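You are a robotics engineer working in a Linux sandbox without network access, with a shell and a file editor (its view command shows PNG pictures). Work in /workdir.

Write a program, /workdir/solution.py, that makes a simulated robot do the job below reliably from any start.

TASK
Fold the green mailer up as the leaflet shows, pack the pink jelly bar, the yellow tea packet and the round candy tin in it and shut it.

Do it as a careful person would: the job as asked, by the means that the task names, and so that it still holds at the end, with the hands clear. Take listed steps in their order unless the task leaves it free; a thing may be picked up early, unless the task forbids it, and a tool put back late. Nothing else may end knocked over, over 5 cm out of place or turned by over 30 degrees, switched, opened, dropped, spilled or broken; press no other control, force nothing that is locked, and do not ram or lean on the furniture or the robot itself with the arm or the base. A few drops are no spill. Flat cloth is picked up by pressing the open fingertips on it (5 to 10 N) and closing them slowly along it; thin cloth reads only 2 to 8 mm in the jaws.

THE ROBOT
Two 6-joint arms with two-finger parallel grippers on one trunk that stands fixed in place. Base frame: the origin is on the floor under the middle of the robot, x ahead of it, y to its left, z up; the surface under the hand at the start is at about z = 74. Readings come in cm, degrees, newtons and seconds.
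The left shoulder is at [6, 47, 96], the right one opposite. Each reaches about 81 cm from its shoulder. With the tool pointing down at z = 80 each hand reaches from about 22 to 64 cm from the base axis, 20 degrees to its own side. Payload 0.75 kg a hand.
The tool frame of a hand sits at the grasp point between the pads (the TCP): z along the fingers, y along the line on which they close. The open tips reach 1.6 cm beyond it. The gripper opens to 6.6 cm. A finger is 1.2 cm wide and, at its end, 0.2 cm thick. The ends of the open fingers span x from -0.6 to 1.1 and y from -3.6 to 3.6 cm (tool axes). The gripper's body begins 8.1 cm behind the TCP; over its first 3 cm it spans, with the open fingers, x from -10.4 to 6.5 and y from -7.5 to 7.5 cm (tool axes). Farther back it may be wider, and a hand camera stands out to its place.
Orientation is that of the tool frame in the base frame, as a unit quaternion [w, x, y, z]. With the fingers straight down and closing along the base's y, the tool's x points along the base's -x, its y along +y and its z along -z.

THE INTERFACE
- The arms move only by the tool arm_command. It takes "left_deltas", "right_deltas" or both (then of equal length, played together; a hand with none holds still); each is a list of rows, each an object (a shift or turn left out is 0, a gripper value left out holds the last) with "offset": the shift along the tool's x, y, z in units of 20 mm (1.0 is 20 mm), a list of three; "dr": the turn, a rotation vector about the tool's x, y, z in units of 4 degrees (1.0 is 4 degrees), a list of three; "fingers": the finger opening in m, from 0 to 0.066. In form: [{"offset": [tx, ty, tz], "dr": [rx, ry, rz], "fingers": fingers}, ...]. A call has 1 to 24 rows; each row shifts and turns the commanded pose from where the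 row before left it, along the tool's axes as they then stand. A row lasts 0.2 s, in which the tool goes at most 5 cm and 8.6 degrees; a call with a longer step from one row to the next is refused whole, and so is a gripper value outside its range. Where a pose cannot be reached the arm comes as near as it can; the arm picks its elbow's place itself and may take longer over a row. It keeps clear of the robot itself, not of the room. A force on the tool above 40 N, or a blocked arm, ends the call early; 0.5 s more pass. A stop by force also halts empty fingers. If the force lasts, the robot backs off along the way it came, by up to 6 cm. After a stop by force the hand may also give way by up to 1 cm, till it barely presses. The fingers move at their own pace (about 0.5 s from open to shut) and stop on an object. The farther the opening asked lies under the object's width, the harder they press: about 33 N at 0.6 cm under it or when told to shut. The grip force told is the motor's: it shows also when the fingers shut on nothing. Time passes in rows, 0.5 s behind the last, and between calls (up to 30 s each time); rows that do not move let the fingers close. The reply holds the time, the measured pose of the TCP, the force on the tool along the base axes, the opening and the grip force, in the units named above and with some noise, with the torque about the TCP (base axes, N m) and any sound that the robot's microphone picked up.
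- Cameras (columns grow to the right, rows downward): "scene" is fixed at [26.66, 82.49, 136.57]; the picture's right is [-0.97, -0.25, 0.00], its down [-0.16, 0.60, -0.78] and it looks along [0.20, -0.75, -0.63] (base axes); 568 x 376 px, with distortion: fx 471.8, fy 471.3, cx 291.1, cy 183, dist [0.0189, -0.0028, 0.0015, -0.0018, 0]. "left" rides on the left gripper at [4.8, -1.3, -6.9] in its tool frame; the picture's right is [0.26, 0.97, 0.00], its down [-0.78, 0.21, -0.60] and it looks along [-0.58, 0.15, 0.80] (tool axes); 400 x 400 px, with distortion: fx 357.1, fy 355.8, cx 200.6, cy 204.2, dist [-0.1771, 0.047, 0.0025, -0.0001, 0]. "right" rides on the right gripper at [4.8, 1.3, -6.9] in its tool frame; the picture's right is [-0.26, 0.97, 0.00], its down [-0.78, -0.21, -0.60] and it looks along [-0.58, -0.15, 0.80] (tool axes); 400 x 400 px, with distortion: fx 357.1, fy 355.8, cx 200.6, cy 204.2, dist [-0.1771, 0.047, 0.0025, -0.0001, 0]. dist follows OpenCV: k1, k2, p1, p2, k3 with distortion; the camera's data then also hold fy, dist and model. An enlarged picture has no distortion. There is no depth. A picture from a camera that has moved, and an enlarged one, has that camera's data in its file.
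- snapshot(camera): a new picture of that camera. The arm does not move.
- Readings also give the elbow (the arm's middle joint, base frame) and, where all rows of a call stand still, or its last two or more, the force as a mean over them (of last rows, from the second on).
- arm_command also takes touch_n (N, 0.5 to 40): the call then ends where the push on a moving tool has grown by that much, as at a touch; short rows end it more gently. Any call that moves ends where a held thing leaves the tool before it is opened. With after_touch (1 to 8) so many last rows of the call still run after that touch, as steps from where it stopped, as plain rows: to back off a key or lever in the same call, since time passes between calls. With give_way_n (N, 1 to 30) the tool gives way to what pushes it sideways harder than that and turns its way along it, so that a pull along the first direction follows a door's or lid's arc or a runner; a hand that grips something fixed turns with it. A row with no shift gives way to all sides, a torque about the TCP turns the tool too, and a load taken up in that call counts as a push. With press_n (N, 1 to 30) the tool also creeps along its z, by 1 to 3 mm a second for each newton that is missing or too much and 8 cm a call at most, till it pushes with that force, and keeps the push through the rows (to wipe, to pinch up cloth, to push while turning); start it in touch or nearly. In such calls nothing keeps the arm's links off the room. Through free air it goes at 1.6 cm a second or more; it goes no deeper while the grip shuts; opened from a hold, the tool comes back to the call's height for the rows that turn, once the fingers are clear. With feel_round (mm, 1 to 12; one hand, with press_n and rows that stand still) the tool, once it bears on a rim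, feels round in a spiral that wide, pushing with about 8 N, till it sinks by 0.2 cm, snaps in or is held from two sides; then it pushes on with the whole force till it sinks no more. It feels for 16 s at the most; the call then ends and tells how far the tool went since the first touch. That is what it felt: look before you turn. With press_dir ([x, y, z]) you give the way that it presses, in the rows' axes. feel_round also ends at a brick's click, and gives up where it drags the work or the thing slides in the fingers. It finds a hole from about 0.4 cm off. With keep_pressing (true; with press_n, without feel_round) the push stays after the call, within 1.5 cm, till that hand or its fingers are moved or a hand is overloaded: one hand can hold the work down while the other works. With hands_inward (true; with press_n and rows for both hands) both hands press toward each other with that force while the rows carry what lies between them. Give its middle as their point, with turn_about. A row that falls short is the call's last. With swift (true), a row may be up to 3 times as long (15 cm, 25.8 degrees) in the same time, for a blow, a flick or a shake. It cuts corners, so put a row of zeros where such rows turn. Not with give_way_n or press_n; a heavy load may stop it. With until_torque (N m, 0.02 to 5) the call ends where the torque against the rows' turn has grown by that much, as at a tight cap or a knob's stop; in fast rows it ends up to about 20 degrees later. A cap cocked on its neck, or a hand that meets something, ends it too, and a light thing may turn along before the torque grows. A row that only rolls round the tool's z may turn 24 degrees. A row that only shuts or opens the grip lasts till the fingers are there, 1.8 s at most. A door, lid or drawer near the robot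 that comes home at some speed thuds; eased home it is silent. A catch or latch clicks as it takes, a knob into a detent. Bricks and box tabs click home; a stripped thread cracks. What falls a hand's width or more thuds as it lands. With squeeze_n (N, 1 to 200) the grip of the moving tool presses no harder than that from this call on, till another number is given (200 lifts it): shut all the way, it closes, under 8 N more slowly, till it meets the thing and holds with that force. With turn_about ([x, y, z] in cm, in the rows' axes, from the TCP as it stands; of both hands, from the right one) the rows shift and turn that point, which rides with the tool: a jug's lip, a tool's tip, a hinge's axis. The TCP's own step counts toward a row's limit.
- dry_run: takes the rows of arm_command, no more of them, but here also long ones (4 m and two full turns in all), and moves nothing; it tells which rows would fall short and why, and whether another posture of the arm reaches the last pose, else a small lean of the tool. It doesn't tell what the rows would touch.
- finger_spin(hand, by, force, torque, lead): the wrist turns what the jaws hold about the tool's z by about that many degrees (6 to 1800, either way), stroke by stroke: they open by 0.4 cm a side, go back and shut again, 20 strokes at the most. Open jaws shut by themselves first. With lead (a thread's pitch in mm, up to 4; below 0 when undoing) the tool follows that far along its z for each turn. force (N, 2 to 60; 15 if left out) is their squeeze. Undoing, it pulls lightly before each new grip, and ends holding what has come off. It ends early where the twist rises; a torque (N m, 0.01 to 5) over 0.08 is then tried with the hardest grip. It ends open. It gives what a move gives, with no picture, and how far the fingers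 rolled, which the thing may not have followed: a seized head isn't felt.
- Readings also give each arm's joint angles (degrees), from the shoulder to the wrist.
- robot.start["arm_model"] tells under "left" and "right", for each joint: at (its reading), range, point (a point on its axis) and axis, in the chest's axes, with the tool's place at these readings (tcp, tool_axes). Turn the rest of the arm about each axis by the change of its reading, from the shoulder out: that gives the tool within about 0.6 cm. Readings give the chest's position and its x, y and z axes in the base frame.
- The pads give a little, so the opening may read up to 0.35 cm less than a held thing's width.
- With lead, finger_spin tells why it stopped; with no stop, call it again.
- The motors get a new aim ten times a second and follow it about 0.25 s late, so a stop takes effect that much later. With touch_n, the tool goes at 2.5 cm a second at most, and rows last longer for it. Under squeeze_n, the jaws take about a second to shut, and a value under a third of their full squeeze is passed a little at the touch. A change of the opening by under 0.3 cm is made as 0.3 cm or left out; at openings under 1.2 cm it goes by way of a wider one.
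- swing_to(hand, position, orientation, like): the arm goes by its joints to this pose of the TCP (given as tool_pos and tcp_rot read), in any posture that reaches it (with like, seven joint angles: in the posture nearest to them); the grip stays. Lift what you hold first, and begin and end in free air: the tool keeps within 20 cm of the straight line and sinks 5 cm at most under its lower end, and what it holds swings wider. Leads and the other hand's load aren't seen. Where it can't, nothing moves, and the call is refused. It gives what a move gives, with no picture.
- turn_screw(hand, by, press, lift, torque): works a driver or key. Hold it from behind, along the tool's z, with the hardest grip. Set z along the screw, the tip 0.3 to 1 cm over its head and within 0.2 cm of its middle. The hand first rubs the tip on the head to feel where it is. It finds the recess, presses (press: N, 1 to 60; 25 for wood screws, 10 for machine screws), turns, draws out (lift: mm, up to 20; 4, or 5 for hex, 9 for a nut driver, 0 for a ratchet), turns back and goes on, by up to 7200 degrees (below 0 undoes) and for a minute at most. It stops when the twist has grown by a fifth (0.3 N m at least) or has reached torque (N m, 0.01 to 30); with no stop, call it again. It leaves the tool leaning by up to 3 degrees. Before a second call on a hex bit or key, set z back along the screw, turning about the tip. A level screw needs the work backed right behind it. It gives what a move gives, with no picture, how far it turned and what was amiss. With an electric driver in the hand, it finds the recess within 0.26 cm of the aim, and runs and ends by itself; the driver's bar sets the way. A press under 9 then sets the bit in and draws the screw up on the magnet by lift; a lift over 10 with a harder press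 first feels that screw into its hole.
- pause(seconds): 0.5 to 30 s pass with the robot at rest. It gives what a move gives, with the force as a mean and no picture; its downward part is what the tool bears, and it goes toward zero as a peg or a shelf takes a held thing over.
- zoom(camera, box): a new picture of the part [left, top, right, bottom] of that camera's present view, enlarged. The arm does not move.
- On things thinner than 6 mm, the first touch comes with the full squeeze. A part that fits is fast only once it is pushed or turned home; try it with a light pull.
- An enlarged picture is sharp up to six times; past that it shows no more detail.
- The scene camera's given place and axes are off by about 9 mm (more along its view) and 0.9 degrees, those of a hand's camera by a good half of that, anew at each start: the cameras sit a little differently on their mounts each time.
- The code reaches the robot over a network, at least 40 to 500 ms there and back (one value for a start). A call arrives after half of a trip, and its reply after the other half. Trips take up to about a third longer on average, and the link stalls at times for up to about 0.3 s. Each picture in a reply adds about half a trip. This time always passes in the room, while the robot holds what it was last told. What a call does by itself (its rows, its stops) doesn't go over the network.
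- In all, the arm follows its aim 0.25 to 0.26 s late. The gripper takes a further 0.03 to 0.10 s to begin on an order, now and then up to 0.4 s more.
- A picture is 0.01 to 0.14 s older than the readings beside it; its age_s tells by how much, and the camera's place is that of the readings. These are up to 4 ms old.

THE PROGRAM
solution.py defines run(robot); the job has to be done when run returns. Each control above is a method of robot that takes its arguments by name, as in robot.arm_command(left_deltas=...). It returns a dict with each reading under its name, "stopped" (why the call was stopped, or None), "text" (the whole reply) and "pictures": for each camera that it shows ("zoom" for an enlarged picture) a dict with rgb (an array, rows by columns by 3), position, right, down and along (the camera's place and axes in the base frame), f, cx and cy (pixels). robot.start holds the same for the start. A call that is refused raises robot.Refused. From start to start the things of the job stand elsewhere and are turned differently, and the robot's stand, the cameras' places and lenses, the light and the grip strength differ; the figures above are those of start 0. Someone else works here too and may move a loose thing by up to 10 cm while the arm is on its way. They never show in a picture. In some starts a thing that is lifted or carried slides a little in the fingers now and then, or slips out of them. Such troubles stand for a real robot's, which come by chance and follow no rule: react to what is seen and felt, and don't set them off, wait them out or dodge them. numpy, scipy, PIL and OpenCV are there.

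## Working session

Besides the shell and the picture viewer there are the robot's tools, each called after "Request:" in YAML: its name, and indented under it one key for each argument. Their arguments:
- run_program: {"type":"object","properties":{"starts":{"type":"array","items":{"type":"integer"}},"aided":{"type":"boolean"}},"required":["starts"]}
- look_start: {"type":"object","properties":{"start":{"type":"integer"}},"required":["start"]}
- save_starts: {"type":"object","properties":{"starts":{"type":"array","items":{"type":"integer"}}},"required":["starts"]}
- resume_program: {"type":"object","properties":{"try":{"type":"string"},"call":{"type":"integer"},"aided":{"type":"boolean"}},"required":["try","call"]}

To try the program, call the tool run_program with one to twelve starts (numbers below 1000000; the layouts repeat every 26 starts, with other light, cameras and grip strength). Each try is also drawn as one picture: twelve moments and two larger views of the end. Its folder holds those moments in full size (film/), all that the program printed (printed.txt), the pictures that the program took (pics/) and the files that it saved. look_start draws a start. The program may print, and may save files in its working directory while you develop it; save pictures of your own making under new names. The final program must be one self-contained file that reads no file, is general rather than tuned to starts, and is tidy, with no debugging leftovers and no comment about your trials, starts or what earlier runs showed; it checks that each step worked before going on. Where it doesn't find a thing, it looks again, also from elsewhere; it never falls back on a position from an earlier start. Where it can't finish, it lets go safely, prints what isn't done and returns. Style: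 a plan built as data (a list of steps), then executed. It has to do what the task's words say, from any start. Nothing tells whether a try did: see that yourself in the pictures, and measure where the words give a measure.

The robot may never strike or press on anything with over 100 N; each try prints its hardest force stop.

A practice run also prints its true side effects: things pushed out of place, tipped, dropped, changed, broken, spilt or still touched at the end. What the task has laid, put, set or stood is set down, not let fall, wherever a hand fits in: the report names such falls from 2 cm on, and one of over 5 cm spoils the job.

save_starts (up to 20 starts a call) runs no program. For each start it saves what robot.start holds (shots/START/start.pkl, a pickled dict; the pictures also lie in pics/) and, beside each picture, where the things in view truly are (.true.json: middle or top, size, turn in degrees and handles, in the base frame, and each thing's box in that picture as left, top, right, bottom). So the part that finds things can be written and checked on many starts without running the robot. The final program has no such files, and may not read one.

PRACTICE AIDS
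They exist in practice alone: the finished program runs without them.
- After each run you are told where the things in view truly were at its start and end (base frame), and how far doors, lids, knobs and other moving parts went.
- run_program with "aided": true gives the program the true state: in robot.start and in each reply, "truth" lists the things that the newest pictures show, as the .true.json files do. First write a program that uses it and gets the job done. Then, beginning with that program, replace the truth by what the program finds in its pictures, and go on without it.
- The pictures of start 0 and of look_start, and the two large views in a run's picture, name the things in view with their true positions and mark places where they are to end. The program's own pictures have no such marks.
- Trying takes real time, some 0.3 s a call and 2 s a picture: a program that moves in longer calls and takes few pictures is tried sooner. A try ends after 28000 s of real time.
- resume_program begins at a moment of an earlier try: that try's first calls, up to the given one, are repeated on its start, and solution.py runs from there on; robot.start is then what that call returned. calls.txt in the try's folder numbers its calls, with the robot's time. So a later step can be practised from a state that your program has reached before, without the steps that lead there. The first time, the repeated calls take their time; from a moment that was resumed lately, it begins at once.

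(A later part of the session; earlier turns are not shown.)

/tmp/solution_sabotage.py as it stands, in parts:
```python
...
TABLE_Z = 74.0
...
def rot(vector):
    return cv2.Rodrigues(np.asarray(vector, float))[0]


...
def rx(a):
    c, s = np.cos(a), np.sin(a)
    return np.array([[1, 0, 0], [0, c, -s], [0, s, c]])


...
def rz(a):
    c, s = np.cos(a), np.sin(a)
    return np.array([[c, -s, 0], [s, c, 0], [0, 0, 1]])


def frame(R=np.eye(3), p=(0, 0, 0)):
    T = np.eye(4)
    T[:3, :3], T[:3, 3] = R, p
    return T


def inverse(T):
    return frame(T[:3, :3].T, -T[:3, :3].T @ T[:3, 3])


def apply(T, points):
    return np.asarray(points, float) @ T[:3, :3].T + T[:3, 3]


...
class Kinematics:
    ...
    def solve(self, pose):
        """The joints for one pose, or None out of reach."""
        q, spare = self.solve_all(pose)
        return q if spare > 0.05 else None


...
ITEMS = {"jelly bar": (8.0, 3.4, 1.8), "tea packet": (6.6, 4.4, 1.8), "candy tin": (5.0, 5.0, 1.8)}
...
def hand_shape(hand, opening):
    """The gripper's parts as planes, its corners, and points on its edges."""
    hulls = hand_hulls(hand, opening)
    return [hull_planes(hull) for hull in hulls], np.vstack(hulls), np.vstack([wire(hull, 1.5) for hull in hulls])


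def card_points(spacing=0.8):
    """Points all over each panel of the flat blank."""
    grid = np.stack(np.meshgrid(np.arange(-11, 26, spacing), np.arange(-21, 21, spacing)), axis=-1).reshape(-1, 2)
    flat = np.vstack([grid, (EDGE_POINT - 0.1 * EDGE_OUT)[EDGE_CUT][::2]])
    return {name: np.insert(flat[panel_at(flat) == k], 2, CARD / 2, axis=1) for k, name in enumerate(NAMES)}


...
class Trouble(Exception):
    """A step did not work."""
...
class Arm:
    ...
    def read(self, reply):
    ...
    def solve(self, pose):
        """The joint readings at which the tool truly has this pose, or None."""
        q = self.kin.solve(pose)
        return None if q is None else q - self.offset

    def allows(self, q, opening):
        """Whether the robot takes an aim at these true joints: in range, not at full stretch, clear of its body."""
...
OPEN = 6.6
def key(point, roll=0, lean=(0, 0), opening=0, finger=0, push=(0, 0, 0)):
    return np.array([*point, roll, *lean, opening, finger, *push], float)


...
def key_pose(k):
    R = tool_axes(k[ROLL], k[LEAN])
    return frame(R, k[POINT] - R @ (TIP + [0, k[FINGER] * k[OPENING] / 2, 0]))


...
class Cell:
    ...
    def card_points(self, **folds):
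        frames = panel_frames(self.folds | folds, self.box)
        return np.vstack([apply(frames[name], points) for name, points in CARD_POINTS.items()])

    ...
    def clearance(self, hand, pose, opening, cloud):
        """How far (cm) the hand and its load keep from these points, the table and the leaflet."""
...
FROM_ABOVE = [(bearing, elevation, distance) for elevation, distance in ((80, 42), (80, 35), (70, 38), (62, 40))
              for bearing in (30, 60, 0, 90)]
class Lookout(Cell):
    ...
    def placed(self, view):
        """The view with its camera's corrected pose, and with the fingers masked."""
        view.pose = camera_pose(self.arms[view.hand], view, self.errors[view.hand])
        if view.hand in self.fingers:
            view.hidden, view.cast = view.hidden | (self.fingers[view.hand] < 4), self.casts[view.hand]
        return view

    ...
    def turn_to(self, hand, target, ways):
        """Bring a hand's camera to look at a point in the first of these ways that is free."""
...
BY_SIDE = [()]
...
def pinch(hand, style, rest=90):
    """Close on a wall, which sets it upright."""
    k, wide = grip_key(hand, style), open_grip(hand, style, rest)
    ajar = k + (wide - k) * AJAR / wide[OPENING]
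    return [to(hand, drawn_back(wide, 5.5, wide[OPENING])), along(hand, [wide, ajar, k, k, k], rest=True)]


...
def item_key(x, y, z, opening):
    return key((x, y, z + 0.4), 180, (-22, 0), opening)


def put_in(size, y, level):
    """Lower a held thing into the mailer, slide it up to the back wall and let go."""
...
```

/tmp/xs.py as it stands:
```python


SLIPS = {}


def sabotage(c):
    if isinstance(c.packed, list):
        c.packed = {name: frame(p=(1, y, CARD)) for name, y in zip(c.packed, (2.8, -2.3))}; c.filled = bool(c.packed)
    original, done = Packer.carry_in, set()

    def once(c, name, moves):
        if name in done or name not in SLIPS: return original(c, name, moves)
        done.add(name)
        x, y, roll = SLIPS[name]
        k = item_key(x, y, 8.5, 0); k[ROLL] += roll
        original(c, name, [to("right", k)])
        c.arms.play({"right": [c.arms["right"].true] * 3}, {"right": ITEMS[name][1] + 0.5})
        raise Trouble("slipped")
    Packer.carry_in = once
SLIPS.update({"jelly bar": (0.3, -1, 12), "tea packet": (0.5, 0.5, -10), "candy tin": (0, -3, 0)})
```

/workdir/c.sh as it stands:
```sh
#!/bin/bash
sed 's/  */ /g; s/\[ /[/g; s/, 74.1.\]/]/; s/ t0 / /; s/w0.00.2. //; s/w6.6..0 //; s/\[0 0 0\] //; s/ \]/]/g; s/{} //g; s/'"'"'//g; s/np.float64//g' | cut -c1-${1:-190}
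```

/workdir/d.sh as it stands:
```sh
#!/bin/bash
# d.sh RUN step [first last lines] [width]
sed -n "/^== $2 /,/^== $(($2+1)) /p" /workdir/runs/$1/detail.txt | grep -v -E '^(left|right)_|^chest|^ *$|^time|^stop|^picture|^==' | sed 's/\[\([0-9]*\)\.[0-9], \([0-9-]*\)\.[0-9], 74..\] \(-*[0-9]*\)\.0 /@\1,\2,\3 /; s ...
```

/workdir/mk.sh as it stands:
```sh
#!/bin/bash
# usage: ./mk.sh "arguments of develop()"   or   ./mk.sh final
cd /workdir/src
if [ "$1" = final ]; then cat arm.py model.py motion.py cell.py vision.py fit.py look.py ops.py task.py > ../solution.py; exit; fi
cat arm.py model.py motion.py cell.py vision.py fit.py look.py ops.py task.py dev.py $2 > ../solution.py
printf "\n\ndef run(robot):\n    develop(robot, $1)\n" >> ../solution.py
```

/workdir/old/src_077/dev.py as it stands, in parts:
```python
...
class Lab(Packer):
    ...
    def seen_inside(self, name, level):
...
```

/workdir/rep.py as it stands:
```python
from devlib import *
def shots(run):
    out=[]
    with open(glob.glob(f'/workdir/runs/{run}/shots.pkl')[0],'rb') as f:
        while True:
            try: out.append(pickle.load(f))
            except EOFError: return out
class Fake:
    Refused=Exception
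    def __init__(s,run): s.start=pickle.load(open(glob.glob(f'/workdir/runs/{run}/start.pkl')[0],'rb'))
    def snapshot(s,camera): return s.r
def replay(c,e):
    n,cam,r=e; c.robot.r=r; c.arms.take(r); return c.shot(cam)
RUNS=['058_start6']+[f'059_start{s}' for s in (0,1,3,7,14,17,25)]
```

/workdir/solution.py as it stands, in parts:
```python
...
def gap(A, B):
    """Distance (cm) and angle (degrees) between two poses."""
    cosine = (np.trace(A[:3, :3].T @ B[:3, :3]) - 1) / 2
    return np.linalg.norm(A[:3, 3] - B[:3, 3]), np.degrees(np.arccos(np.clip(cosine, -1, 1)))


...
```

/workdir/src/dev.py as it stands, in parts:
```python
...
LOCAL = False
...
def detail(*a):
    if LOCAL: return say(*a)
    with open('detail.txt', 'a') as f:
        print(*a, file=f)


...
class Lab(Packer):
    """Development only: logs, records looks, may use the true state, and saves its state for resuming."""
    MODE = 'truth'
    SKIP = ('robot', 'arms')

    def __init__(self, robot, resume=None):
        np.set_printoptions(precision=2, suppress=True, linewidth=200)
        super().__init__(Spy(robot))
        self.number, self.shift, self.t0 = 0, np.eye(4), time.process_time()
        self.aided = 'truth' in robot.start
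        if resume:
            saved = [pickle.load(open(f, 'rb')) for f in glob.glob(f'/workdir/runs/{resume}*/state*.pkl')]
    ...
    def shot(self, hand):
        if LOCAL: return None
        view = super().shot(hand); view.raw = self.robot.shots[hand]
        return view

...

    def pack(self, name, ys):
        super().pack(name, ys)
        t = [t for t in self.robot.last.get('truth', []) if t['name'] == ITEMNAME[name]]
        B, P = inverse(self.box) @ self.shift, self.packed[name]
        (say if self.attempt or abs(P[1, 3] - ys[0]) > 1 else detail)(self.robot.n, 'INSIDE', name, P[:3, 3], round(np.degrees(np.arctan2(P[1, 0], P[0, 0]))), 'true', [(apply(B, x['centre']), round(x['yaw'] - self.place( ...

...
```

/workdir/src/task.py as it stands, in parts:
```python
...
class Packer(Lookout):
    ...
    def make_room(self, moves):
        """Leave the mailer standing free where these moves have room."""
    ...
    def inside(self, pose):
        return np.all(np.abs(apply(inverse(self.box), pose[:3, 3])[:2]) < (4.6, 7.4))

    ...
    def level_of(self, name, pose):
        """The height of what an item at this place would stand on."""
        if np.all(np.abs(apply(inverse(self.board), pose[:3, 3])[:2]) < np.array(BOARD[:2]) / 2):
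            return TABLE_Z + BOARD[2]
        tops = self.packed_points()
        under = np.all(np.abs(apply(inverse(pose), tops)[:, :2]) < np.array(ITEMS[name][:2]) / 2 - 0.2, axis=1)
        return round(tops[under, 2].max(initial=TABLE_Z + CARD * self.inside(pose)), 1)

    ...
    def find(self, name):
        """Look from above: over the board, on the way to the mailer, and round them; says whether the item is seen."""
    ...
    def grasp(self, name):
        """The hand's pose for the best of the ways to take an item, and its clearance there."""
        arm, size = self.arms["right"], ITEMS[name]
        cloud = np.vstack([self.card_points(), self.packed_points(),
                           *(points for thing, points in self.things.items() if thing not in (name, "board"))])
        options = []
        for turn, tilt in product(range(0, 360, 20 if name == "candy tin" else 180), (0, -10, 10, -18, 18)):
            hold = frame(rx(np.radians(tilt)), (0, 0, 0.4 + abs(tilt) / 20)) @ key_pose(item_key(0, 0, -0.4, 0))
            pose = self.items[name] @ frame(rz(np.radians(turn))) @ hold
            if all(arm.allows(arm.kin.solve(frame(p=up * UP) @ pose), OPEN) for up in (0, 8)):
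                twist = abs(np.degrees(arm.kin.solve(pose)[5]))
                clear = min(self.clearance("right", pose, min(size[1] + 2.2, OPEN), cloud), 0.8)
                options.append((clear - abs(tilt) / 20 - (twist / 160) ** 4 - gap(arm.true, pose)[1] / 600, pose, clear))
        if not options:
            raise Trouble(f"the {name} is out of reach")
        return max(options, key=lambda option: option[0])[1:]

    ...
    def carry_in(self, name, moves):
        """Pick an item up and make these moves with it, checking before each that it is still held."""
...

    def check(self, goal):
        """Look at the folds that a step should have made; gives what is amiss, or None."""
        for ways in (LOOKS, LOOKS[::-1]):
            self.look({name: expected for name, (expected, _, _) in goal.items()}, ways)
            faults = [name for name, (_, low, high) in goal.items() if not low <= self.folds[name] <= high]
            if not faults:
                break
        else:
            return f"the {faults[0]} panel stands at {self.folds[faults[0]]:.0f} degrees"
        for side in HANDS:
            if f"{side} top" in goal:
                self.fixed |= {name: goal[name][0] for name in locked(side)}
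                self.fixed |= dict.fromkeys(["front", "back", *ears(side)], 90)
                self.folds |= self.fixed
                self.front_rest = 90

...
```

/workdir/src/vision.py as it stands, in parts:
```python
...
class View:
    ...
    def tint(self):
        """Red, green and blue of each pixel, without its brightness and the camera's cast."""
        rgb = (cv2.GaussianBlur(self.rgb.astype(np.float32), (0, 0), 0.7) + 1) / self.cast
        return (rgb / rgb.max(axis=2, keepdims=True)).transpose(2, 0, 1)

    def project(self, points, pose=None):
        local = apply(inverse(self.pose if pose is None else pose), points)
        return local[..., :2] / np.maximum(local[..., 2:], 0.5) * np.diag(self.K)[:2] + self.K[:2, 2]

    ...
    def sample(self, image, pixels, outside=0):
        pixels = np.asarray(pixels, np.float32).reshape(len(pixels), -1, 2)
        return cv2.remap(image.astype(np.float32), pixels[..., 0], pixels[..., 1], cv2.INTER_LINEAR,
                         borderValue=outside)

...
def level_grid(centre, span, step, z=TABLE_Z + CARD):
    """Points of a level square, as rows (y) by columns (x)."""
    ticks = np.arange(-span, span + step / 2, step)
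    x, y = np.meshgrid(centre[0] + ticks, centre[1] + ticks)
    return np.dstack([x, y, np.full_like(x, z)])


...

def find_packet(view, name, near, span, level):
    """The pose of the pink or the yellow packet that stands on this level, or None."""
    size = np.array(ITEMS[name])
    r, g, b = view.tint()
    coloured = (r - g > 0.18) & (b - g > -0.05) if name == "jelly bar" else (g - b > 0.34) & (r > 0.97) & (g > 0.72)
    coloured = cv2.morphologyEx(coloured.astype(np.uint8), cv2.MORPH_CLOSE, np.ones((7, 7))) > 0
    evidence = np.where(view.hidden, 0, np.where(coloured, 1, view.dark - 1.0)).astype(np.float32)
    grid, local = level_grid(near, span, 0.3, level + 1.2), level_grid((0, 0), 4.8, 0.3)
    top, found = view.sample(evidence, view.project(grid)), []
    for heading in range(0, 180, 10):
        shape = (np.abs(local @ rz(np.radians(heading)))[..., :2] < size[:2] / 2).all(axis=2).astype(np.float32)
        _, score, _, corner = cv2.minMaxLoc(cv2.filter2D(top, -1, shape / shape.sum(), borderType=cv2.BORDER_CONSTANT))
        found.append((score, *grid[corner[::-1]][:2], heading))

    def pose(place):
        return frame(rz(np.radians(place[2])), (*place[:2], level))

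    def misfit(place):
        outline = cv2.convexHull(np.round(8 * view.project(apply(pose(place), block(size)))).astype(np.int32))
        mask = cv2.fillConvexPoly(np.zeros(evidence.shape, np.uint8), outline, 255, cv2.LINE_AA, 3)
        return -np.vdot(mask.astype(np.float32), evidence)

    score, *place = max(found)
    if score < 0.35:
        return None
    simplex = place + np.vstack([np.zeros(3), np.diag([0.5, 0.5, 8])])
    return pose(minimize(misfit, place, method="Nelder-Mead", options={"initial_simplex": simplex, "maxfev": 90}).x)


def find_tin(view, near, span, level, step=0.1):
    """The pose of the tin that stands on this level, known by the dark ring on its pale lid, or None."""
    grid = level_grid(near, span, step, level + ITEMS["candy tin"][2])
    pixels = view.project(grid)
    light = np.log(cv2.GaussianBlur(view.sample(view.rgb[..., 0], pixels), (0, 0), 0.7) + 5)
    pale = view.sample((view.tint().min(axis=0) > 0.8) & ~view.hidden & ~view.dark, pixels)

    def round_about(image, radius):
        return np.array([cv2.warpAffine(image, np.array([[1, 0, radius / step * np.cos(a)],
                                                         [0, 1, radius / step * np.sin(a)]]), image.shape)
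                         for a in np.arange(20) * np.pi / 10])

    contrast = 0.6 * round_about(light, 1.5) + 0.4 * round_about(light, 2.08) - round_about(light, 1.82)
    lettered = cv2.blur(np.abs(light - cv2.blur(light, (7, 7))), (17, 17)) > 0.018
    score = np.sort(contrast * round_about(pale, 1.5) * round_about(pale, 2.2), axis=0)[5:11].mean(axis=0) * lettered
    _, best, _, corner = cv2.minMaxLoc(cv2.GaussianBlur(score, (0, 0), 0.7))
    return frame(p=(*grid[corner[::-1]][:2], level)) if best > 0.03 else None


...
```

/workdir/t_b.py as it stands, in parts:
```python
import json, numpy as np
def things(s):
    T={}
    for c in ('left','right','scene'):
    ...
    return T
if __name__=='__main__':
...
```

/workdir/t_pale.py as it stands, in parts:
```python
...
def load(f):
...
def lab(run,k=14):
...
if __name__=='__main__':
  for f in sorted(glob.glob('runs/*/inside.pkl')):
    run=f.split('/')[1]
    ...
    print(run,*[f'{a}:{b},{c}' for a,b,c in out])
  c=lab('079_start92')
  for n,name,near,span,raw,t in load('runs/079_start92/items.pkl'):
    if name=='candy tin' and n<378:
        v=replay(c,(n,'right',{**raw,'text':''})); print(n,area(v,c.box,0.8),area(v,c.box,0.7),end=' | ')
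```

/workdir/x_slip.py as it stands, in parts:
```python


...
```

```bash
cd /workdir && python - <<'EOF'
import re
v=open('src/vision.py').read()
old=v[v.index('def find_packet('):v.index('    grid, local = level_grid(near')]
new='''def colour_of(view, name):
    """The pixels that have an item's colour: pink, yellow or, for the tin, pale."""
    r, g, b = tint = view.tint()
    if name == "candy tin":
        return (tint.min(axis=0) > 0.8) & ~view.hidden & ~view.dark
    coloured = (r - g > 0.18) & (b - g > -0.05) if name == "jelly bar" else (g - b > 0.34) & (r > 0.97) & (g > 0.72)
    return cv2.morphologyEx(coloured.astype(np.uint8), cv2.MORPH_CLOSE, np.ones((7, 7))) > 0


def area_inside(view, name, box):
    """How much (cm2) of an item's colour shows within the rim of the open mailer."""
    rim = level_grid((0, 0), 6.2, 0.2, 6)
    coloured = cv2.morphologyEx((colour_of(view, name) & ~view.green).astype(np.uint8), cv2.MORPH_OPEN, np.ones((5, 5)))
    return 0.04 * view.sample(coloured, view.project(apply(box, rim[:, np.abs(rim[0, :, 0]) < 4.3]))).sum()


def find_packet(view, name, near, span, level):
    """The pose of the pink or the yellow packet that stands on this level, or None."""
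    size = np.array(ITEMS[name])
    evidence = np.where(view.hidden, 0, np.where(colour_of(view, name), 1, view.dark - 1.0)).astype(np.float32)
'''
v=v.replace(old,new)
v=v.replace('''view.sample((view.tint().min(axis=0) > 0.8) & ~view.hidden & ~view.dark, pixels)''','''view.sample(colour_of(view, "candy tin"), pixels)''')
open('src/vision.py','w').write(v)
t=open('src/task.py').read()
t=t.replace('''if thing not in (name, "board"))])
        options = []''','''if thing not in (name, "board"))])
        cloud, options = cloud[cloud[:, 2] > self.items[name][2, 3] + 0.5], []''')
old=t[t.index('    def pack(self'):t.index('    def check(self')]
new='''    def seen_inside(self, name):
        """Whether an item shows within the mailer's rim, however it lies there."""
        for first in (0, 5):
            self.turn_to("right", self.box[:3, 3], FROM_ABOVE[first:])
            if area_inside(self.shot("right"), name, self.box) > 4:
                return True
        return False

    def pack(self, name, ys):
        """Set an item into the mailer, at the first of these y where it lies lowest, and see that it lies there.
        One that has slipped into the mailer is taken up and set down again, if the fingers fit round it."""
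        berths = [frame(p=(1, y, self.level_of(name, self.box @ frame(p=(1, y, 0))) - TABLE_Z)) for y in ys]
        berth = min(berths, key=lambda berth: berth[2, 3])
        moves = put_in(ITEMS[name], *berth[1:3, 3])
        self.make_room(moves + pinch("left", *BY_SIDE))
        if self.find(name):
            if self.inside(self.items[name]) and (self.attempt > 3 or self.grasp(name)[1] < 0.2):
                berth = inverse(self.box) @ self.items[name]
            else:
                self.carry_in(name, moves)
        if not self.seen_inside(name):
            raise Trouble(f"the {name} is not seen in the mailer")
        self.packed[name] = berth
        self.things.pop(name, None)

'''
t=t.replace(old,new)
open('src/task.py','w').write(t)
d=open('src/dev.py').read()
d=d.replace('''    def pack(self, name, ys):''','''    def seen_inside(self, name):
        if LOCAL: return True
        seen = super().seen_inside(name)
        (detail if seen else say)(self.robot.n, 'SEEN', name, seen, round(area_inside(self.placed(self.newest_view), name, self.box), 1))
        return seen

    def grasp(self, name):
        pose, clear = super().grasp(name); detail('GRASP', name, apply(inverse(self.box), pose[:3, 3]), round(clear, 2))
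        return pose, clear

    def pack(self, name, ys):''').replace('''view.raw = self.robot.shots[hand]
''','''view.raw = self.robot.shots[hand]; self.newest_view = view
''').replace("SKIP = ('robot', 'arms')","SKIP = ('robot', 'arms', 'newest_view')")
open('src/dev.py','w').write(d)
EOF
cat > t_pale2.py <<'EOF'
from t_pale import *
R={}
for f in sorted(glob.glob('runs/*/inside.pkl')):
    run=f.split('/')[1]
    try: c=lab(run)
    except Exception as e: continue
    for n,name,level,box,raw,t in load(f):
        v=replay(c,(n,'right',{**raw,'text':''}))
        for k in ITEMS: R.setdefault((name,k),[]).append(area_inside(v,k,box))
for k,v in R.items(): print(k,len(v),round(min(v),1),round(np.median(v),1),round(max(v),1))
c=lab('079_start92')
for n,name,near,span,raw,t in load('runs/079_start92/items.pkl'):
    if name=='candy tin' and n<378:
        v=replay(c,(n,'right',{**raw,'text':''})); print(n,np.array([area_inside(v,k,c.box) for k in ITEMS]).round(1),end=' | ')
EOF
python t_pale2.py; awk 'length>120 {print FILENAME": "FNR}' src/{arm,model,motion,cell,vision,fit,look,ops,task}.py
```

```text
('jelly bar', 'jelly bar') 37 20.0 21.3 23.8
('jelly bar', 'tea packet') 37 0.0 0.0 0.0
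('jelly bar', 'candy tin') 37 0.0 0.0 0.0
('tea packet', 'jelly bar') 37 19.0 21.0 24.3
('tea packet', 'tea packet') 37 22.3 24.9 27.5
('tea packet', 'candy tin') 37 0.0 0.0 0.0
('candy tin', 'jelly bar') 36 14.7 18.2 22.0
('candy tin', 'tea packet') 36 11.6 14.5 18.8
('candy tin', 'candy tin') 36 15.3 16.2 17.0
289 [0. 0. 0.] | 309 [23.2  0.   0. ] | 311 [20.8  0.   0. ] | 313 [20.1  0.   0. ] | 316 [23.8  0.   0. ] | 333 [20.2 24.2  0. ] | 335 [18.4 22.6  0. ] | 337 [16.  14.7  0. ] | 340 [20.7 24.3  0. ] | 342 [0. 0. 0.] | 356 [11.  24.8  9.4] | 358 [ 9.4 23.   8.1] | 360 [ 8.6 15.1  7.2] | 362 [11.1 24.8  8. ] | 364 [10.7 27.7  5.9] | 365 [10.7 27.4  6. ] | 367 [ 9.  27.7  9.2] | 369 [ 7.9 19.3  8.4] | 371 [ 5.4 10.2  8.1] | 372 [ 5.5 10.   8.1] | 374 [0. 0. 0.] | 376 [0.9 0.  0. ] | src/task.py: 393
```

```bash
cd /workdir && python - <<'EOF'
t=open('src/task.py').read()
t=t.replace('''                options.append((clear - abs(tilt) / 20 - (twist / 160) ** 4 - gap(arm.true, pose)[1] / 600, pose, clear))
''','''                cost = abs(tilt) / 20 + (twist / 160) ** 4 + gap(arm.true, pose)[1] / 600
                options.append((clear - cost, pose, clear))
''')
open('src/task.py','w').write(t)
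EOF
cp x_slip.py /tmp/xs.py; echo 'SLIPS.update({"jelly bar": (0.3,-1,12), "tea packet": (0.5,-3,-10), "candy tin": (0,-2.5,0)})' >> /tmp/xs.py; ./mk.sh "resume='076_start92', prepare=sabotage" /tmp/xs.py; python -c "import ast;ast.parse(open('solution.py').read())"; export OMP_NUM_THREADS=1; timeout 500 python t_kin.py 14 2>&1 | tail -5 | cut -c1-200
```

```text
  File "<string>", line 2407, in pack
  File "<string>", line 2391, in seen_inside
  File "<string>", line 1057, in area_inside
  File "<string>", line 1047, in colour_of
AttributeError: 'NoneType' object has no attribute 'tint'
```

```bash
cd /workdir && cat t_kin.py | cut -c1-220 | head -60; grep -n "def seen_inside" src/*.py
```

```text
"""Kinematic dry run of the whole plan: python t_kin.py [layouts...]"""
import sys,pickle,time,os
from devlib import *
import devlib as D
from t_b import things
KNOWN=pickle.load(open('known.pkl','rb')) if os.path.exists('known.pkl') else {}
class Stub:
    class Refused(Exception): pass
    def __init__(s,lay): s.start=pickle.load(open(f'shots/{lay}/start.pkl','rb'))
    def pause(s,seconds): return None
class KArms(Arms):
    def take(s,r): pass
    def settle(s,hand): pass
    def play(s,paths,openings=None,pushes=None,rest=True,free=False,**o):
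        n=max(map(len,paths.values())); s.c.sim+=0.2*n+0.9+0.6*rest; s.text+='click'
        for k in range(n):
            for h,path in paths.items():
                a=s.arm[h]; q=a.solve(path[min(k,len(path)-1)])
                if q is None: raise Trouble(f'{h} does not reach')
                d=np.degrees(q); g=list(np.atleast_1d((openings or {}).get(h,a.opening))); w=g[min(k,len(g)-1)]
                if not off_body(h,a.kin.pose(q),w): raise Trouble(f'{h} keep-out')
                if d[1]>70 or abs(d[3])>175 or abs(d[5])>175 or d[4]>126: raise Stopped(f'{h} limit {d.round()}')
                if np.abs(d-np.degrees(a.q))[[3,5]].max()>(200 if free else 50) or (d[4]<5 and not free): raise Stopped(f'{h} singular {d.round()}')
                a.q=q; a.pose=a.kin.pose(q); a.opening=w; a.width=max(w,s.c.held if h=='right' else 0)
            if k%2==0 or k==n-1:
                l=s.arm['left']; dist=s.c.hand_gap()
                if dist<s.c.near[0]: s.c.near=(dist,s.c.number)
class Kin(Packer):
    def __init__(s,lay,rng):
        super().__init__(Stub(lay)); s.arms=KArms(s.robot); s.arms.c=s; s.lay=lay; s.sim=100; s.near=(9,0); s.notes=[]; s.held=0; s.over=[]; s.takes=[]; s.rest=66; s.rng=rng; s.number=0
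    def hand_gap(s):
        best=9
        for h in HANDS:
            a=s.arms[h]; loc=apply(inverse(a.true),s.arm_points(other(h))); loc=loc[(np.abs(loc-[-2.5,0,-9])<[13,11,14]).all(axis=1)]
            if len(loc): best=min(best,*[(loc@p[:,:3].T+p[:,3]).max(axis=1).min() for p in hand_shape(h,round(a.opening))[0]])
        return best
    def explore(s):
        s.T=t=things(s.lay); m=t['green mailer']; b=t.get('preserves board') or t['pink jelly bar']
        s.box=standing((*m['centre'][:2],m['yaw']+90)); x=s.card_points()[:,0]
        s.board=standing((*b['centre'][:2],b['yaw'])); s.table_x,s.leaflet_x=KNOWN.get(s.lay,(x.min(),max(59,x.max())))
        for h in HANDS: s.arms[h].offset=np.radians(s.rng.normal(0,1,6)*[.7,.2,.3,2.5,.7,2.5])
        s.things['board']=apply(s.board,slab(BOARD))
        for h in HANDS: s.reach(h,s.tour(h,11)[-1],OPEN)
    def shot(s,h): s.sim+=.3
    def estimate(s,views,expected):
        s.folds|=expected
        if expected.get('front')==77: s.rest=s.folds['front']=s.rng.uniform(63,72)
        if expected.get('back')==89: s.folds['back']=s.rng.uniform(83,90)
        return 0
    def release(s):
        super().release()
        if not s.fixed and s.folds['front']>50: s.folds['front']=s.rest
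    def check_grip(s): pass
    def check_held(s,name): pass
    def note(s,view,name,near,span):
        if span==8: return True
        t=s.T.get(ITEMNAME[name])
        if t is None: t={'centre':s.board[:3,3]+[0,0,1.8],'yaw':0}
        s.items[name]=frame(rz(np.radians(t['yaw'])),(*t['centre'][:2],t['centre'][2]-0.9)); s.things[name]=apply(s.items[name],slab(ITEMS[name])); return True
    def drag(s,place,*a):
src/dev.py:182:    def seen_inside(self, name):
src/task.py:443:    def seen_inside(self, name):
```

```bash
cd /workdir && sed -i 's/^    def check_held(s,name): pass/    def check_held(s,name): pass\n    def seen_inside(s,name): s.turn_to("right",s.box[:3,3],FROM_ABOVE); return True/' t_kin.py && export OMP_NUM_THREADS=1; timeout 500 python t_kin.py 14 15 2>&1 | tail -5 | cut -c1-200
```

```text
14 sim833 cpu25 gap1.6@1  d11 t9  
15 sim855 cpu25 gap1.6@1 s2 d11 t9  
```

Request:
resume_program:
  try: "076_start92"
  call: 280
  aided: true

```text
start 92: the program ran to its end; ended at 904 s after 187 calls; force stops 0; side effects: gift jelly was dropped, not set down; gift tea was dropped, not set down; gift candy was dropped, not set down; pink jelly bar was let fall 8 cm into its place; yellow tea packet was let fall 7 cm into its place; round candy tin was let fall 6 cm into its place; picture: runs/080_start92/film.png
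truly, at the start (base frame, cm): green mailer middle [36.7, 11.2, 74.1], turned -81.0 degrees; pink jelly bar middle [44.5, -26.6, 75.8], turned 71.0 degrees; green mailer inside top [37.1, 11.3, 74.3], turned -81.0 degrees; yellow tea packet middle [37.4, -24.0, 75.8], turned 71.0 degrees; round candy tin middle [52.5, -29.4, 75.8], turned 71.0 degrees; green mailer front wall middle [28.7, 9.9, 74.1], turned to -0.0 degrees (shut 90.0, open 0.0); green mailer right front ear middle [30.5, -0.1, 74.1], turned to -0.0 degrees (shut 90.0, open 0.0); green mailer right outer wall middle [38.5, 0.1, 74.1], turned to -0.0 degrees (shut 90.0, open 0.0); green mailer back wall middle [44.6, 12.5, 74.1], turned to -0.0 degrees (shut 90.0, open 0.0); green mailer left front ear middle [27.2, 20.1, 74.1], turned to -0.0 degrees (shut 90.0, open 0.0); green mailer left outer wall middle [34.8, 22.3, 74.1], turned to -0.0 degrees (shut 90.0, open 0.0); green mailer right wall top middle [39.0, -3.1, 74.1], turned to -0.0 degrees (shut 90.0, open 0.0); green mailer right back ear middle [46.1, 2.4, 74.1], turned to 0.0 degrees (shut 90.0, open 0.0); green mailer left back ear middle [42.8, 22.6, 74.1], turned to 0.0 degrees (shut 90.0, open 0.0); green mailer left wall top middle [34.3, 25.5, 74.1], turned to -0.0 degrees (shut 90.0, open 0.0); green mailer right inner wall middle [39.5, -6.2, 74.1], turned to -0.0 degrees (shut 90.0, open 0.0)
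truly, at the end (base frame, cm): green mailer middle [35.3, 0.6, 74.1], turned -61.0 degrees; preserves board middle [45.1, -26.8, 74.4], turned 71.0 degrees; green mailer right wall top middle [39.2, -6.4, 80.0], turned to 80.1 degrees (shut 90.0, open 0.0); green mailer right outer wall middle [39.3, -6.7, 77.1], turned to 89.6 degrees (shut 90.0, open 0.0); green mailer right inner wall middle [39.0, -6.1, 77.2], turned to 99.1 degrees (shut 90.0, open 0.0); green mailer right lid wing middle [38.9, -5.7, 77.6], turned to 89.1 degrees (shut 90.0, open 0.0); green mailer front wall middle [30.8, -1.9, 77.0], turned to 89.2 degrees (shut 90.0, open 0.0); green mailer tuck flap middle [31.0, -1.7, 76.9], turned to 88.1 degrees (shut 90.0, open 0.0); green mailer lid middle [35.3, 0.6, 79.7], turned to 91.4 degrees (shut 90.0, open 0.0); green mailer back wall middle [39.7, 3.1, 77.1], turned to 91.2 degrees (shut 90.0, open 0.0); green mailer left wall top middle [31.4, 7.6, 80.0], turned to 80.2 degrees (shut 90.0, open 0.0); green mailer left lid wing middle [31.9, 6.9, 77.6], turned to 92.3 degrees (shut 90.0, open 0.0); green mailer left inner wall middle [31.6, 7.3, 77.2], turned to 98.9 degrees (shut 90.0, open 0.0); green mailer left outer wall middle [31.3, 7.9, 77.1], turned to 89.6 degrees (shut 90.0, open 0.0)
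truly, parts that move: green mailer front wall turns from 90 (shut) to 0 (open) degrees: -0 at the start, -0 to 89.6 on the way, 89.2 at the end; green mailer right front ear turns from 90 (shut) to 0 (open) degrees: -0 at the start, -0 to 90 on the way, 89.4 at the end; green mailer right outer wall turns from 90 (shut) to 0 (open) degrees: -0 at the start, -0 to 90.4 on the way, 89.6 at the end; green mailer back wall turns from 90 (shut) to 0 (open) degrees: -0 at the start, -0 to 91.3 on the way, 91.2 at the end; green mailer left front ear turns from 90 (shut) to 0 (open) degrees: -0 at the start, -0 to 89.5 on the way, 89.5 at the end; green mailer left outer wall turns from 90 (shut) to 0 (open) degrees: -0 at the start, -0 to 90.4 on the way, 89.6 at the end; green mailer right wall top turns from 90 (shut) to 0 (open) degrees: -0 at the start, -0 to 81.6 on the way, 80.1 at the end; green mailer right back ear turns from 90 (shut) to 0 (open) degrees: 0 at the start, 0 to 90 on the way, 89.5 at the end
```

```bash
cd /workdir && cat runs/080_start92/log.txt | cut -c1-200; for s in 12 13 14; do ./d.sh 080_start92 $s | grep -v "ITEM" | cut -c1-110; done
```

```text
  ! 302 Trouble('slipped') ['pack', 'pack', 'once']
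315 INSIDE jelly bar [ 0.43 -0.83  0.3 ] 9 true [(array([ 0.59, -1.22,  1.2 ]), 11, 0)]
12 [280] pack the jelly bar x2 t=620 cpu=4 [43 -1  5] 
  ! 328 Trouble('slipped') ['pack', 'pack', 'once']
341 INSIDE tea packet [ 0.36 -4.37  2.1 ] 0 true [(array([ 0.38, -4.92,  2.2 ]), -177, 24)]
13 [316] pack the tea packet x2 t=659 cpu=7 [43 -1  5] 
  ! 354 Trouble('slipped') ['pack', 'pack', 'once']
383 INSIDE candy tin [1.  2.  2.1] 0 true [(array([ 0.06, -1.28,  3.9 ]), -181, 26)]
14 [342] pack the candy tin x2 t=723 cpu=11 [43 -1  5] 
15 [384] fold the flap in x1 t=761 cpu=13 [43 -1  6] fl=57
16 [399] start the right wing's fold x1 t=780 cpu=15 [43 -1  6] rw=42
17 [407] fold the right wing in x1 t=796 cpu=16 [43 -1  7] rw=95
18 [416] start the left wing's fold x1 t=831 cpu=19 [43 -1  8] lw=43
19 [433] fold the left wing in x1 t=848 cpu=20 [43 -1  7] lw=94
20 [442] shut the lid x1 t=892 cpu=24 [36  1 29] l=93 fl=124
end [35.3, 0.6, 74.1] -61.0 t0 bw=91 fw=89 llw=92 lwt=80 l=91 riw=99 rlw=89 row=90 rwt=80 tf=88
drag [43.26 8.74 -14.33] -> [43. -1.5 6.]
281 dragged r [-5.47 -2.22 4.19] lag0.0 w0.24/33 [-7 -4 2] @42,-1,-85 bw=89 fw=89 liw=99 low=90 lwt=80 l=-14 r
282 go r [-5.67 -6.29 7.52] lag0.3 w3.44/0 [11 7 -9] @42,-1,-85 bw=89 fw=89 liw=99 low=90 lwt=80 l=-14 rbe=89 
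287 LOOK rl m0 [42.8 -1.3 5.4] l=-16 lw=10 miss [0.08 0.07] 0.2 true 
GRASP jelly bar [-0.03 -25.88 2.78] 0.8
GRASP jelly bar [-0.13 -25.89 2.78] 0.8
298 LOOK l m0 [42.8 -1.4 5.4] l=-15 lw=7 miss [-0.02 -0.03] 0.8 true lw=10
301 to r [0.18 -1.02 8.5] lag0.4 w3.36/4 [-3 -3 0] @42,-1,-85 bw=89 fw=89 liw=99 lwt=80 l=-14 rbe=89 rfe=89 ri
TROUBLE Trouble(slipped)
307 LOOK lr m0 [42.8 -1.3 5.4] l=-16 lw=11 miss [0.11 0.05] 0.2 true 
GRASP jelly bar [-0.43 -0.97 2.18] -0.33
315 SEEN jelly bar True 20.5
GRASP tea packet [-6.19 -20.99 2.78] 0.8
GRASP tea packet [-6.16 -20.93 2.78] 0.8
326 LOOK l m0 [42.8 -1.4 5.3] l=-15 lw=9 miss [-0.01 -0.04] 0.7 true 
327 to r [0.55 -3.17 8.71] lag0.2 w4.36/4 [-9 -13 0] @42,-1,-85 bw=89 fw=89 lwt=80 l=-14 rbe=89 rfe=89 riw=98 
TROUBLE Trouble(slipped)
333 LOOK lr m0 [42.8 -1.3 5.4] l=-15 lw=11 miss [0.08 0.06] 0.2 true 
GRASP tea packet [-0.51 -4.36 3.98] -0.53
341 SEEN tea packet True 22.8
GRASP candy tin [8.19 -27.68 2.78] 0.8
GRASP candy tin [8.3 -27.59 2.78] 0.8
352 LOOK l m0 [42.8 -1.4 5.6] l=-15 lw=8 miss [0.07 -0.04] 0.4 true 
353 to r [-0.18 -2.52 8.92] lag0.2 w4.84/8 [-6 -6 0] @42,-1,-85 bw=89 fw=89 lwt=80 l=-14 rbe=89 rfe=89 riw=98 
TROUBLE Trouble(slipped)
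359 LOOK lr m0 [42.9 -1.3 5.4] l=-15 lw=11 miss [0.13 0.06] 0.2 true 
383 SEEN candy tin True 13.4
```

```bash
cd /workdir && cat > t_rg.py <<'EOF'
from t_pale import *
c=lab('080_start92',13); c.load={}
card=c.card_points(); B=c.box
def clr(name,x,y,yaw,level,extra,lean=-22,tilt=0,dx=0,dz=0,parts=False):
    size=ITEMS[name]; P=B@frame(rz(np.radians(yaw)),(x,y,level))
    hold=frame(rx(np.radians(tilt)),(dx,0,0.4+dz+abs(tilt)/20))@key_pose(key((0,0,0),180,(lean,0)))
    cl=card[card[:,2]>P[2,3]+0.5]
    if parts:
        planes=hand_shape('right',round(2*(size[1]+extra))/2)[0]; loc=apply(inverse(P@hold),cl)
        for part in planes:
            d=(loc@part[:,:3].T+part[:,3]).max(axis=1); print(round(d.min(),2),apply(inverse(B),cl[d.argmin()]),loc[d.argmin()])
    return c.clearance('right',P@hold,min(size[1]+extra,OPEN),cl)
clr('jelly bar',0.43,-0.83,9,0.3,2.2,parts=True)
for name,level in (('jelly bar',0.3),('tea packet',0.3),('candy tin',2.1),('candy tin',0.3)):
  for extra in (2.2,1.2):
    print(name,level,extra)
    for y in (0,-1,-2,-3,-4):
        print('  y',y,*[np.array([max(clr(name,0.3,y,yaw,level,extra,lean,t) for t in (0,-10,10,-18,18)) for lean in (-22,-14,-6)]) for yaw in (0,10,-10,25)])
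EOF
python t_rg.py; grep -n "def hand_hulls" -A 25 src/*.py | cut -c1-170
```

```text
0.63 [-5.15 -5.03  5.77] [-3.57  3.27 -5.31]
-0.3 [-5.15  2.92  5.77] [-2.42 -4.58 -4.85]
1.39 [-4.6  -7.87  6.02] [-3.38  6.16 -5.51]
2.87 [-5.15 -7.13  5.77] [-3.87  5.34 -5.43]
1.98 [ 6.13 -4.2   9.47] [ 8.26  4.22 -4.52]
5.06 [-5.1  -8.33  5.78] [-4.    6.54 -5.5 ]
jelly bar 0.3 2.2
  y 0 [0.09 0.55 0.62] [0.45 0.54 0.54] [0.45 0.54 0.63] [-0.01  0.19  0.09]
  y -1 [0.09 0.55 0.63] [-0.18  0.37  0.63] [0.46 0.55 0.55] [-0.75 -0.2   0.03]
  y -2 [0.09 0.55 0.57] [-0.43  0.09  0.58] [0.45 0.55 0.6 ] [-0.81 -0.44  0.03]
  y -3 [-0.05  0.55  0.51] [-0.76  0.02  0.53] [0.47 0.55 0.45] [-0.8  -0.3  -0.08]
  y -4 [-0.09  0.4   0.54] [-0.58 -0.24  0.31] [0.47 0.55 0.36] [-0.55 -0.56 -0.03]
jelly bar 0.3 1.2
  y 0 [0.09 0.65 0.62] [0.52 0.66 0.73] [0.46 0.63 0.73] [0.03 0.63 0.09]
  y -1 [0.09 0.68 0.63] [0.24 0.48 0.64] [0.46 0.7  0.71] [-0.32 -0.08  0.25]
  y -2 [0.09 0.64 0.57] [-0.35  0.29  0.7 ] [0.46 0.65 0.62] [-0.52 -0.15  0.13]
  y -3 [-0.08  0.67  0.51] [-0.64  0.19  0.67] [0.57 0.7  0.45] [-0.68 -0.02  0.35]
  y -4 [-0.07  0.66  0.62] [-0.47 -0.05  0.62] [0.63 0.7  0.36] [-0.73 -0.52  0.2 ]
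tea packet 0.3 2.2
  y 0 [0.09 0.55 0.47] [0.2  0.37 0.54] [0.14 0.32 0.55] [-0.38 -0.02  0.04]
  y -1 [0.09 0.55 0.47] [-0.48  0.37  0.54] [0.38 0.46 0.51] [-0.78 -0.45  0.03]
  y -2 [-0.07  0.46  0.54] [-0.61 -0.08  0.54] [0.38 0.46 0.49] [-0.91 -0.77 -0.18]
  y -3 [-0.06  0.4   0.47] [-0.7  -0.13  0.47] [0.38 0.46 0.4 ] [-0.66 -0.62 -0.22]
  y -4 [-0.15  0.01  0.08] [-0.38 -0.36 -0.13] [0.28 0.18 0.13] [-0.39 -0.39 -0.46]
tea packet 0.3 1.2
  y 0 [0.09 0.55 0.62] [0.45 0.54 0.54] [0.45 0.54 0.63] [-0.01  0.19  0.09]
  y -1 [0.09 0.55 0.63] [-0.18  0.37  0.63] [0.46 0.55 0.55] [-0.75 -0.2   0.03]
  y -2 [0.09 0.55 0.57] [-0.43  0.09  0.58] [0.45 0.55 0.6 ] [-0.81 -0.44  0.03]
  y -3 [-0.05  0.55  0.51] [-0.76  0.02  0.53] [0.47 0.55 0.45] [-0.8  -0.3  -0.08]
  y -4 [-0.09  0.4   0.54] [-0.58 -0.24  0.31] [0.47 0.55 0.36] [-0.55 -0.56 -0.03]
candy tin 2.1 2.2
  y 0 [1.28 1.88 0.86] [0.67 1.23 1.  ] [0.68 1.23 1.02] [0.3  0.53 0.55]
  y -1 [1.01 1.69 0.89] [0.59 0.97 1.06] [1.37 1.52 0.92] [-0.07  0.53  0.65]
  y -2 [0.83 1.5  0.86] [0.22 0.9  1.09] [1.62 1.62 0.83] [-0.39  0.2   0.59]
  y -3 [0.48 1.14 0.82] [0.16 0.58 1.  ] [1.36 1.29 0.74] [0.02 0.13 0.38]
  y -4 [0.15 0.22 0.26] [-0.13  0.1   0.2 ] [0.36 0.32 0.29] [-0.31  0.06  0.22]
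candy tin 2.1 1.2
  y 0 [1.28 1.88 0.86] [0.91 1.32 1.12] [0.77 1.32 1.24] [0.32 0.72 0.65]
  y -1 [1.24 1.69 0.89] [0.62 1.13 1.06] [1.58 1.52 1.11] [0.11 0.56 0.73]
  y -2 [0.91 1.68 0.86] [0.27 0.9  1.09] [1.63 1.62 0.87] [-0.16  0.22  0.59]
  y -3 [0.69 1.3  0.82] [0.2  0.58 1.13] [1.43 1.48 0.74] [0.03 0.36 0.55]
  y -4 [0.3  0.39 0.49] [-0.12  0.2   0.4 ] [0.59 0.55 0.52] [-0.31  0.13  0.35]
candy tin 0.3 2.2
  y 0 [0.09 0.55 0.47] [0.2  0.37 0.54] [0.14 0.32 0.55] [-0.38 -0.02  0.04]
  y -1 [0.09 0.55 0.47] [-0.48  0.37  0.54] [0.38 0.46 0.51] [-0.78 -0.45  0.03]
  y -2 [-0.07  0.46  0.54] [-0.61 -0.08  0.54] [0.38 0.46 0.49] [-0.91 -0.77 -0.18]
  y -3 [-0.06  0.4   0.47] [-0.7  -0.13  0.47] [0.38 0.46 0.4 ] [-0.66 -0.62 -0.22]
  y -4 [-0.15  0.01  0.08] [-0.38 -0.36 -0.13] [0.28 0.18 0.13] [-0.39 -0.39 -0.46]
candy tin 0.3 1.2
  y 0 [0.09 0.55 0.47] [0.42 0.5  0.54] [0.39 0.5  0.58] [-0.13  0.19  0.04]
  y -1 [0.09 0.55 0.55] [-0.35  0.37  0.58] [0.42 0.5  0.51] [-0.91 -0.25  0.03]
  y -2 [0.09 0.5  0.55] [-0.48  0.07  0.58] [0.42 0.5  0.49] [-0.89 -0.57 -0.18]
  y -3 [-0.06  0.47  0.51] [-0.8  -0.05  0.47] [0.42 0.5  0.45] [-0.8  -0.46 -0.08]
  y -4 [-0.09  0.17  0.31] [-0.48 -0.24  0.1 ] [0.4  0.41 0.36] [-0.55 -0.58 -0.26]
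src/model.py:127:def hand_hulls(hand, opening):
src/model.py-128-    """The gripper as convex parts (corner points in the tool's frame)."""
src/model.py-129-    half = opening / 2
src/model.py-130-    sections = [(TIP[2], (-0.35, 0.85), (0.0, 0.2)), (-3.6, (-2.3, 2.0), (0.4, 2.45)),
src/model.py-131-                (-5.3, (-2.9, 2.6), (0.55, 2.55)), (-7.0, (-1.9, 1.9), (0.6, 2.55))]
src/model.py-132-    finger = np.vstack([cuboid(x, (half + y[0], half + y[1]), [z]) for z, x, y in sections])
src/model.py-133-    side = -1.4 if hand == "left" else 1.4
src/model.py-134-    return [finger, finger * [1, -1, 1], cuboid((-2, 2), (-7.5, 7.5), (-6.9, -9.5)),
src/model.py-135-            cuboid((-3.6, 3.3), (-3, 3), (-8.3, -20)), cuboid((2, 6.5), (side - 1.2, side + 1.2), (-6.5, -8.8)),
src/model.py-136-            np.vstack([cuboid([x], (-2.2, 2.2), [z])
src/model.py-137-                       for x, z in ((-10.2, -8.1), (-11.7, -10.6), (-7.5, -13), (-3.6, -12.5), (-6.3, -10))])]
src/model.py-138-
src/model.py-139-
src/model.py-140-def hull_planes(points):
src/model.py-141-    return np.unique(ConvexHull(points).equations.round(4), axis=0)
src/model.py-142-
src/model.py-143-
src/model.py-144-def wire(points, spacing=1.0):
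src/model.py-145-    """Points along the edges of a convex body."""
src/model.py-146-    edges = {tuple(sorted(pair)) for face in ConvexHull(points).simplices for pair in combinations(face, 2)}
src/model.py-147-    return np.vstack([np.linspace(points[a], points[b], int(np.linalg.norm(points[a] - points[b]) / spacing) + 2)
src/model.py-148-                      for a, b in edges])
src/model.py-149-
src/model.py-150-
src/model.py-151-@lru_cache(None)
src/model.py-152-def hand_shape(hand, opening):
```

```bash
cd /workdir && python - <<'EOF'
t=open('src/task.py').read()
old=t[t.index('        for turn, tilt in product(range(0, 360, 20'):t.index('            if all(arm.allows(arm.kin.solve(frame(p=up')]
new='''        turns, leans = range(0, 360, 20 if name == "candy tin" else 180), (0, 8, 16) if self.inside(item) else (0,)
        for turn, tilt, lean in product(turns, (0, -10, 10, -18, 18), leans):
            hold = frame(rot(np.radians((tilt, lean, 0))), (0, 0, 0.4 + abs(tilt) / 20))
            pose = item @ frame(rz(np.radians(turn))) @ hold @ key_pose(item_key(0, 0, -0.4, 0))
'''
t=t.replace(old,new)
t=t.replace('''        arm, size = self.arms["right"], ITEMS[name]
        cloud =''','''        arm, size, item = self.arms["right"], ITEMS[name], self.items[name]
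        cloud =''').replace('cloud[cloud[:, 2] > self.items[name][2, 3] + 0.5]','cloud[cloud[:, 2] > item[2, 3] + 0.5]')
t=t.replace('cost = abs(tilt) / 20 + (twist','cost = abs(tilt) / 20 + lean / 60 + (twist')
open('src/task.py','w').write(t)
EOF
grep -n "\brx\b" src/{arm,model,motion,cell,vision,fit,look,ops,task}.py | cut -c1-120; awk 'length>120 {print FILENAME": "FNR}' src/{arm,model,motion,cell,vision,fit,look,ops,task}.py;  ./mk.sh "resume='076_start92', prepare=sabotage, last=14" /tmp/xs.py
```

```text
src/arm.py:39:def rx(a):
src/arm.py:106:        hand = fore @ rx(q[3]) @ ry(q[4]) @ rx(q[5])
src/vision.py:378:    R = (rz(np.radians(bearing)) @ ry(np.radians(elevation)) @ rx(np.radians(spin)) @ ry(np.arcsin(z))
```

Request:
resume_program:
  try: "076_start92"
  call: 280
  aided: true

```text
start 92: the program ran to its end; ended at 751 s after 118 calls; force stops 0; side effects: gift jelly was dropped, not set down; gift tea was dropped, not set down; pink jelly bar was let fall 8 cm into its place; yellow tea packet was let fall 8 cm into its place; round candy tin was let fall 5 cm into its place; picture: runs/081_start92/film.png
truly, at the start (base frame, cm): green mailer middle [36.7, 11.2, 74.1], turned -81.0 degrees; pink jelly bar middle [44.5, -26.6, 75.8], turned 71.0 degrees; green mailer inside top [37.1, 11.3, 74.3], turned -81.0 degrees; yellow tea packet middle [37.4, -24.0, 75.8], turned 71.0 degrees; round candy tin middle [52.5, -29.4, 75.8], turned 71.0 degrees; green mailer front wall middle [28.7, 9.9, 74.1], turned to -0.0 degrees (shut 90.0, open 0.0); green mailer right front ear middle [30.5, -0.1, 74.1], turned to -0.0 degrees (shut 90.0, open 0.0); green mailer right outer wall middle [38.5, 0.1, 74.1], turned to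 -0.0 degrees (shut 90.0, open 0.0); green mailer back wall middle [44.6, 12.5, 74.1], turned to -0.0 degrees (shut 90.0, open 0.0); green mailer left front ear middle [27.2, 20.1, 74.1], turned to -0.0 degrees (shut 90.0, open 0.0); green mailer left outer wall middle [34.8, 22.3, 74.1], turned to -0.0 degrees (shut 90.0, open 0.0); green mailer right wall top middle [39.0, -3.1, 74.1], turned to -0.0 degrees (shut 90.0, open 0.0); green mailer right back ear middle [46.1, 2.4, 74.1], turned to 0.0 degrees (shut 90.0, open 0.0); green mailer left back ear middle [42.8, 22.6, 74.1], turned to 0.0 degrees (shut 90.0, open 0.0); green mailer left wall top middle [34.3, 25.5, 74.1], turned to -0.0 degrees (shut 90.0, open 0.0); green mailer right inner wall middle [39.5, -6.2, 74.1], turned to -0.0 degrees (shut 90.0, open 0.0)
truly, at the end (base frame, cm): green mailer middle [42.7, -1.5, 74.1], turned -88.0 degrees; pink jelly bar middle [43.3, 1.0, 75.2], turned 6.0 degrees; green mailer inside top [43.1, -1.5, 74.3], turned -88.0 degrees; yellow tea packet middle [43.5, -4.8, 75.2], turned 173.0 degrees; round candy tin middle [43.7, -2.0, 77.0], turned -164.0 degrees; green mailer tuck flap middle [50.9, -1.2, 92.1], turned to -1.0 degrees (shut 90.0, open 0.0); green mailer right lid wing middle [49.4, -10.6, 84.8], turned to 0.6 degrees (shut 90.0, open 0.0); green mailer lid middle [49.1, -1.3, 84.8], turned to -13.2 degrees (shut 90.0, open 0.0); green mailer right wall top middle [42.9, -9.5, 80.0], turned to 80.9 degrees (shut 90.0, open 0.0); green mailer left lid wing middle [48.4, 8.0, 84.9], turned to 10.3 degrees (shut 90.0, open 0.0); green mailer front wall middle [37.5, -1.7, 77.0], turned to 89.3 degrees (shut 90.0, open 0.0); green mailer right front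 ear middle [40.0, -9.6, 76.9], turned to 89.4 degrees (shut 90.0, open 0.0); green mailer right inner wall middle [42.9, -9.2, 77.2], turned to 98.3 degrees (shut 90.0, open 0.0); green mailer right outer wall middle [42.9, -9.9, 77.1], turned to 89.6 degrees (shut 90.0, open 0.0); green mailer left wall top middle [42.4, 6.5, 80.0], turned to 80.4 degrees (shut 90.0, open 0.0); green mailer right back ear middle [45.9, -9.4, 76.9], turned to 89.4 degrees (shut 90.0, open 0.0)
truly, parts that move: green mailer front wall turns from 90 (shut) to 0 (open) degrees: -0 at the start, -0 to 89.3 on the way, 89.3 at the end; green mailer right front ear turns from 90 (shut) to 0 (open) degrees: -0 at the start, -0 to 89.4 on the way, 89.4 at the end; green mailer right outer wall turns from 90 (shut) to 0 (open) degrees: -0 at the start, -0 to 89.6 on the way, 89.6 at the end; green mailer back wall turns from 90 (shut) to 0 (open) degrees: -0 at the start, -0 to 89.4 on the way, 89.4 at the end; green mailer left front ear turns from 90 (shut) to 0 (open) degrees: -0 at the start, -0 to 89.4 on the way, 89.4 at the end; green mailer left outer wall turns from 90 (shut) to 0 (open) degrees: -0 at the start, -0 to 89.6 on the way, 89.6 at the end; green mailer right wall top turns from 90 (shut) to 0 (open) degrees: -0 at the start, -0 to 80.9 on the way, 80.9 at the end; green mailer right back ear turns from 90 (shut) to 0 (open) degrees: 0 at the start, 0 to 89.4 on the way, 89.4 at the end
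```

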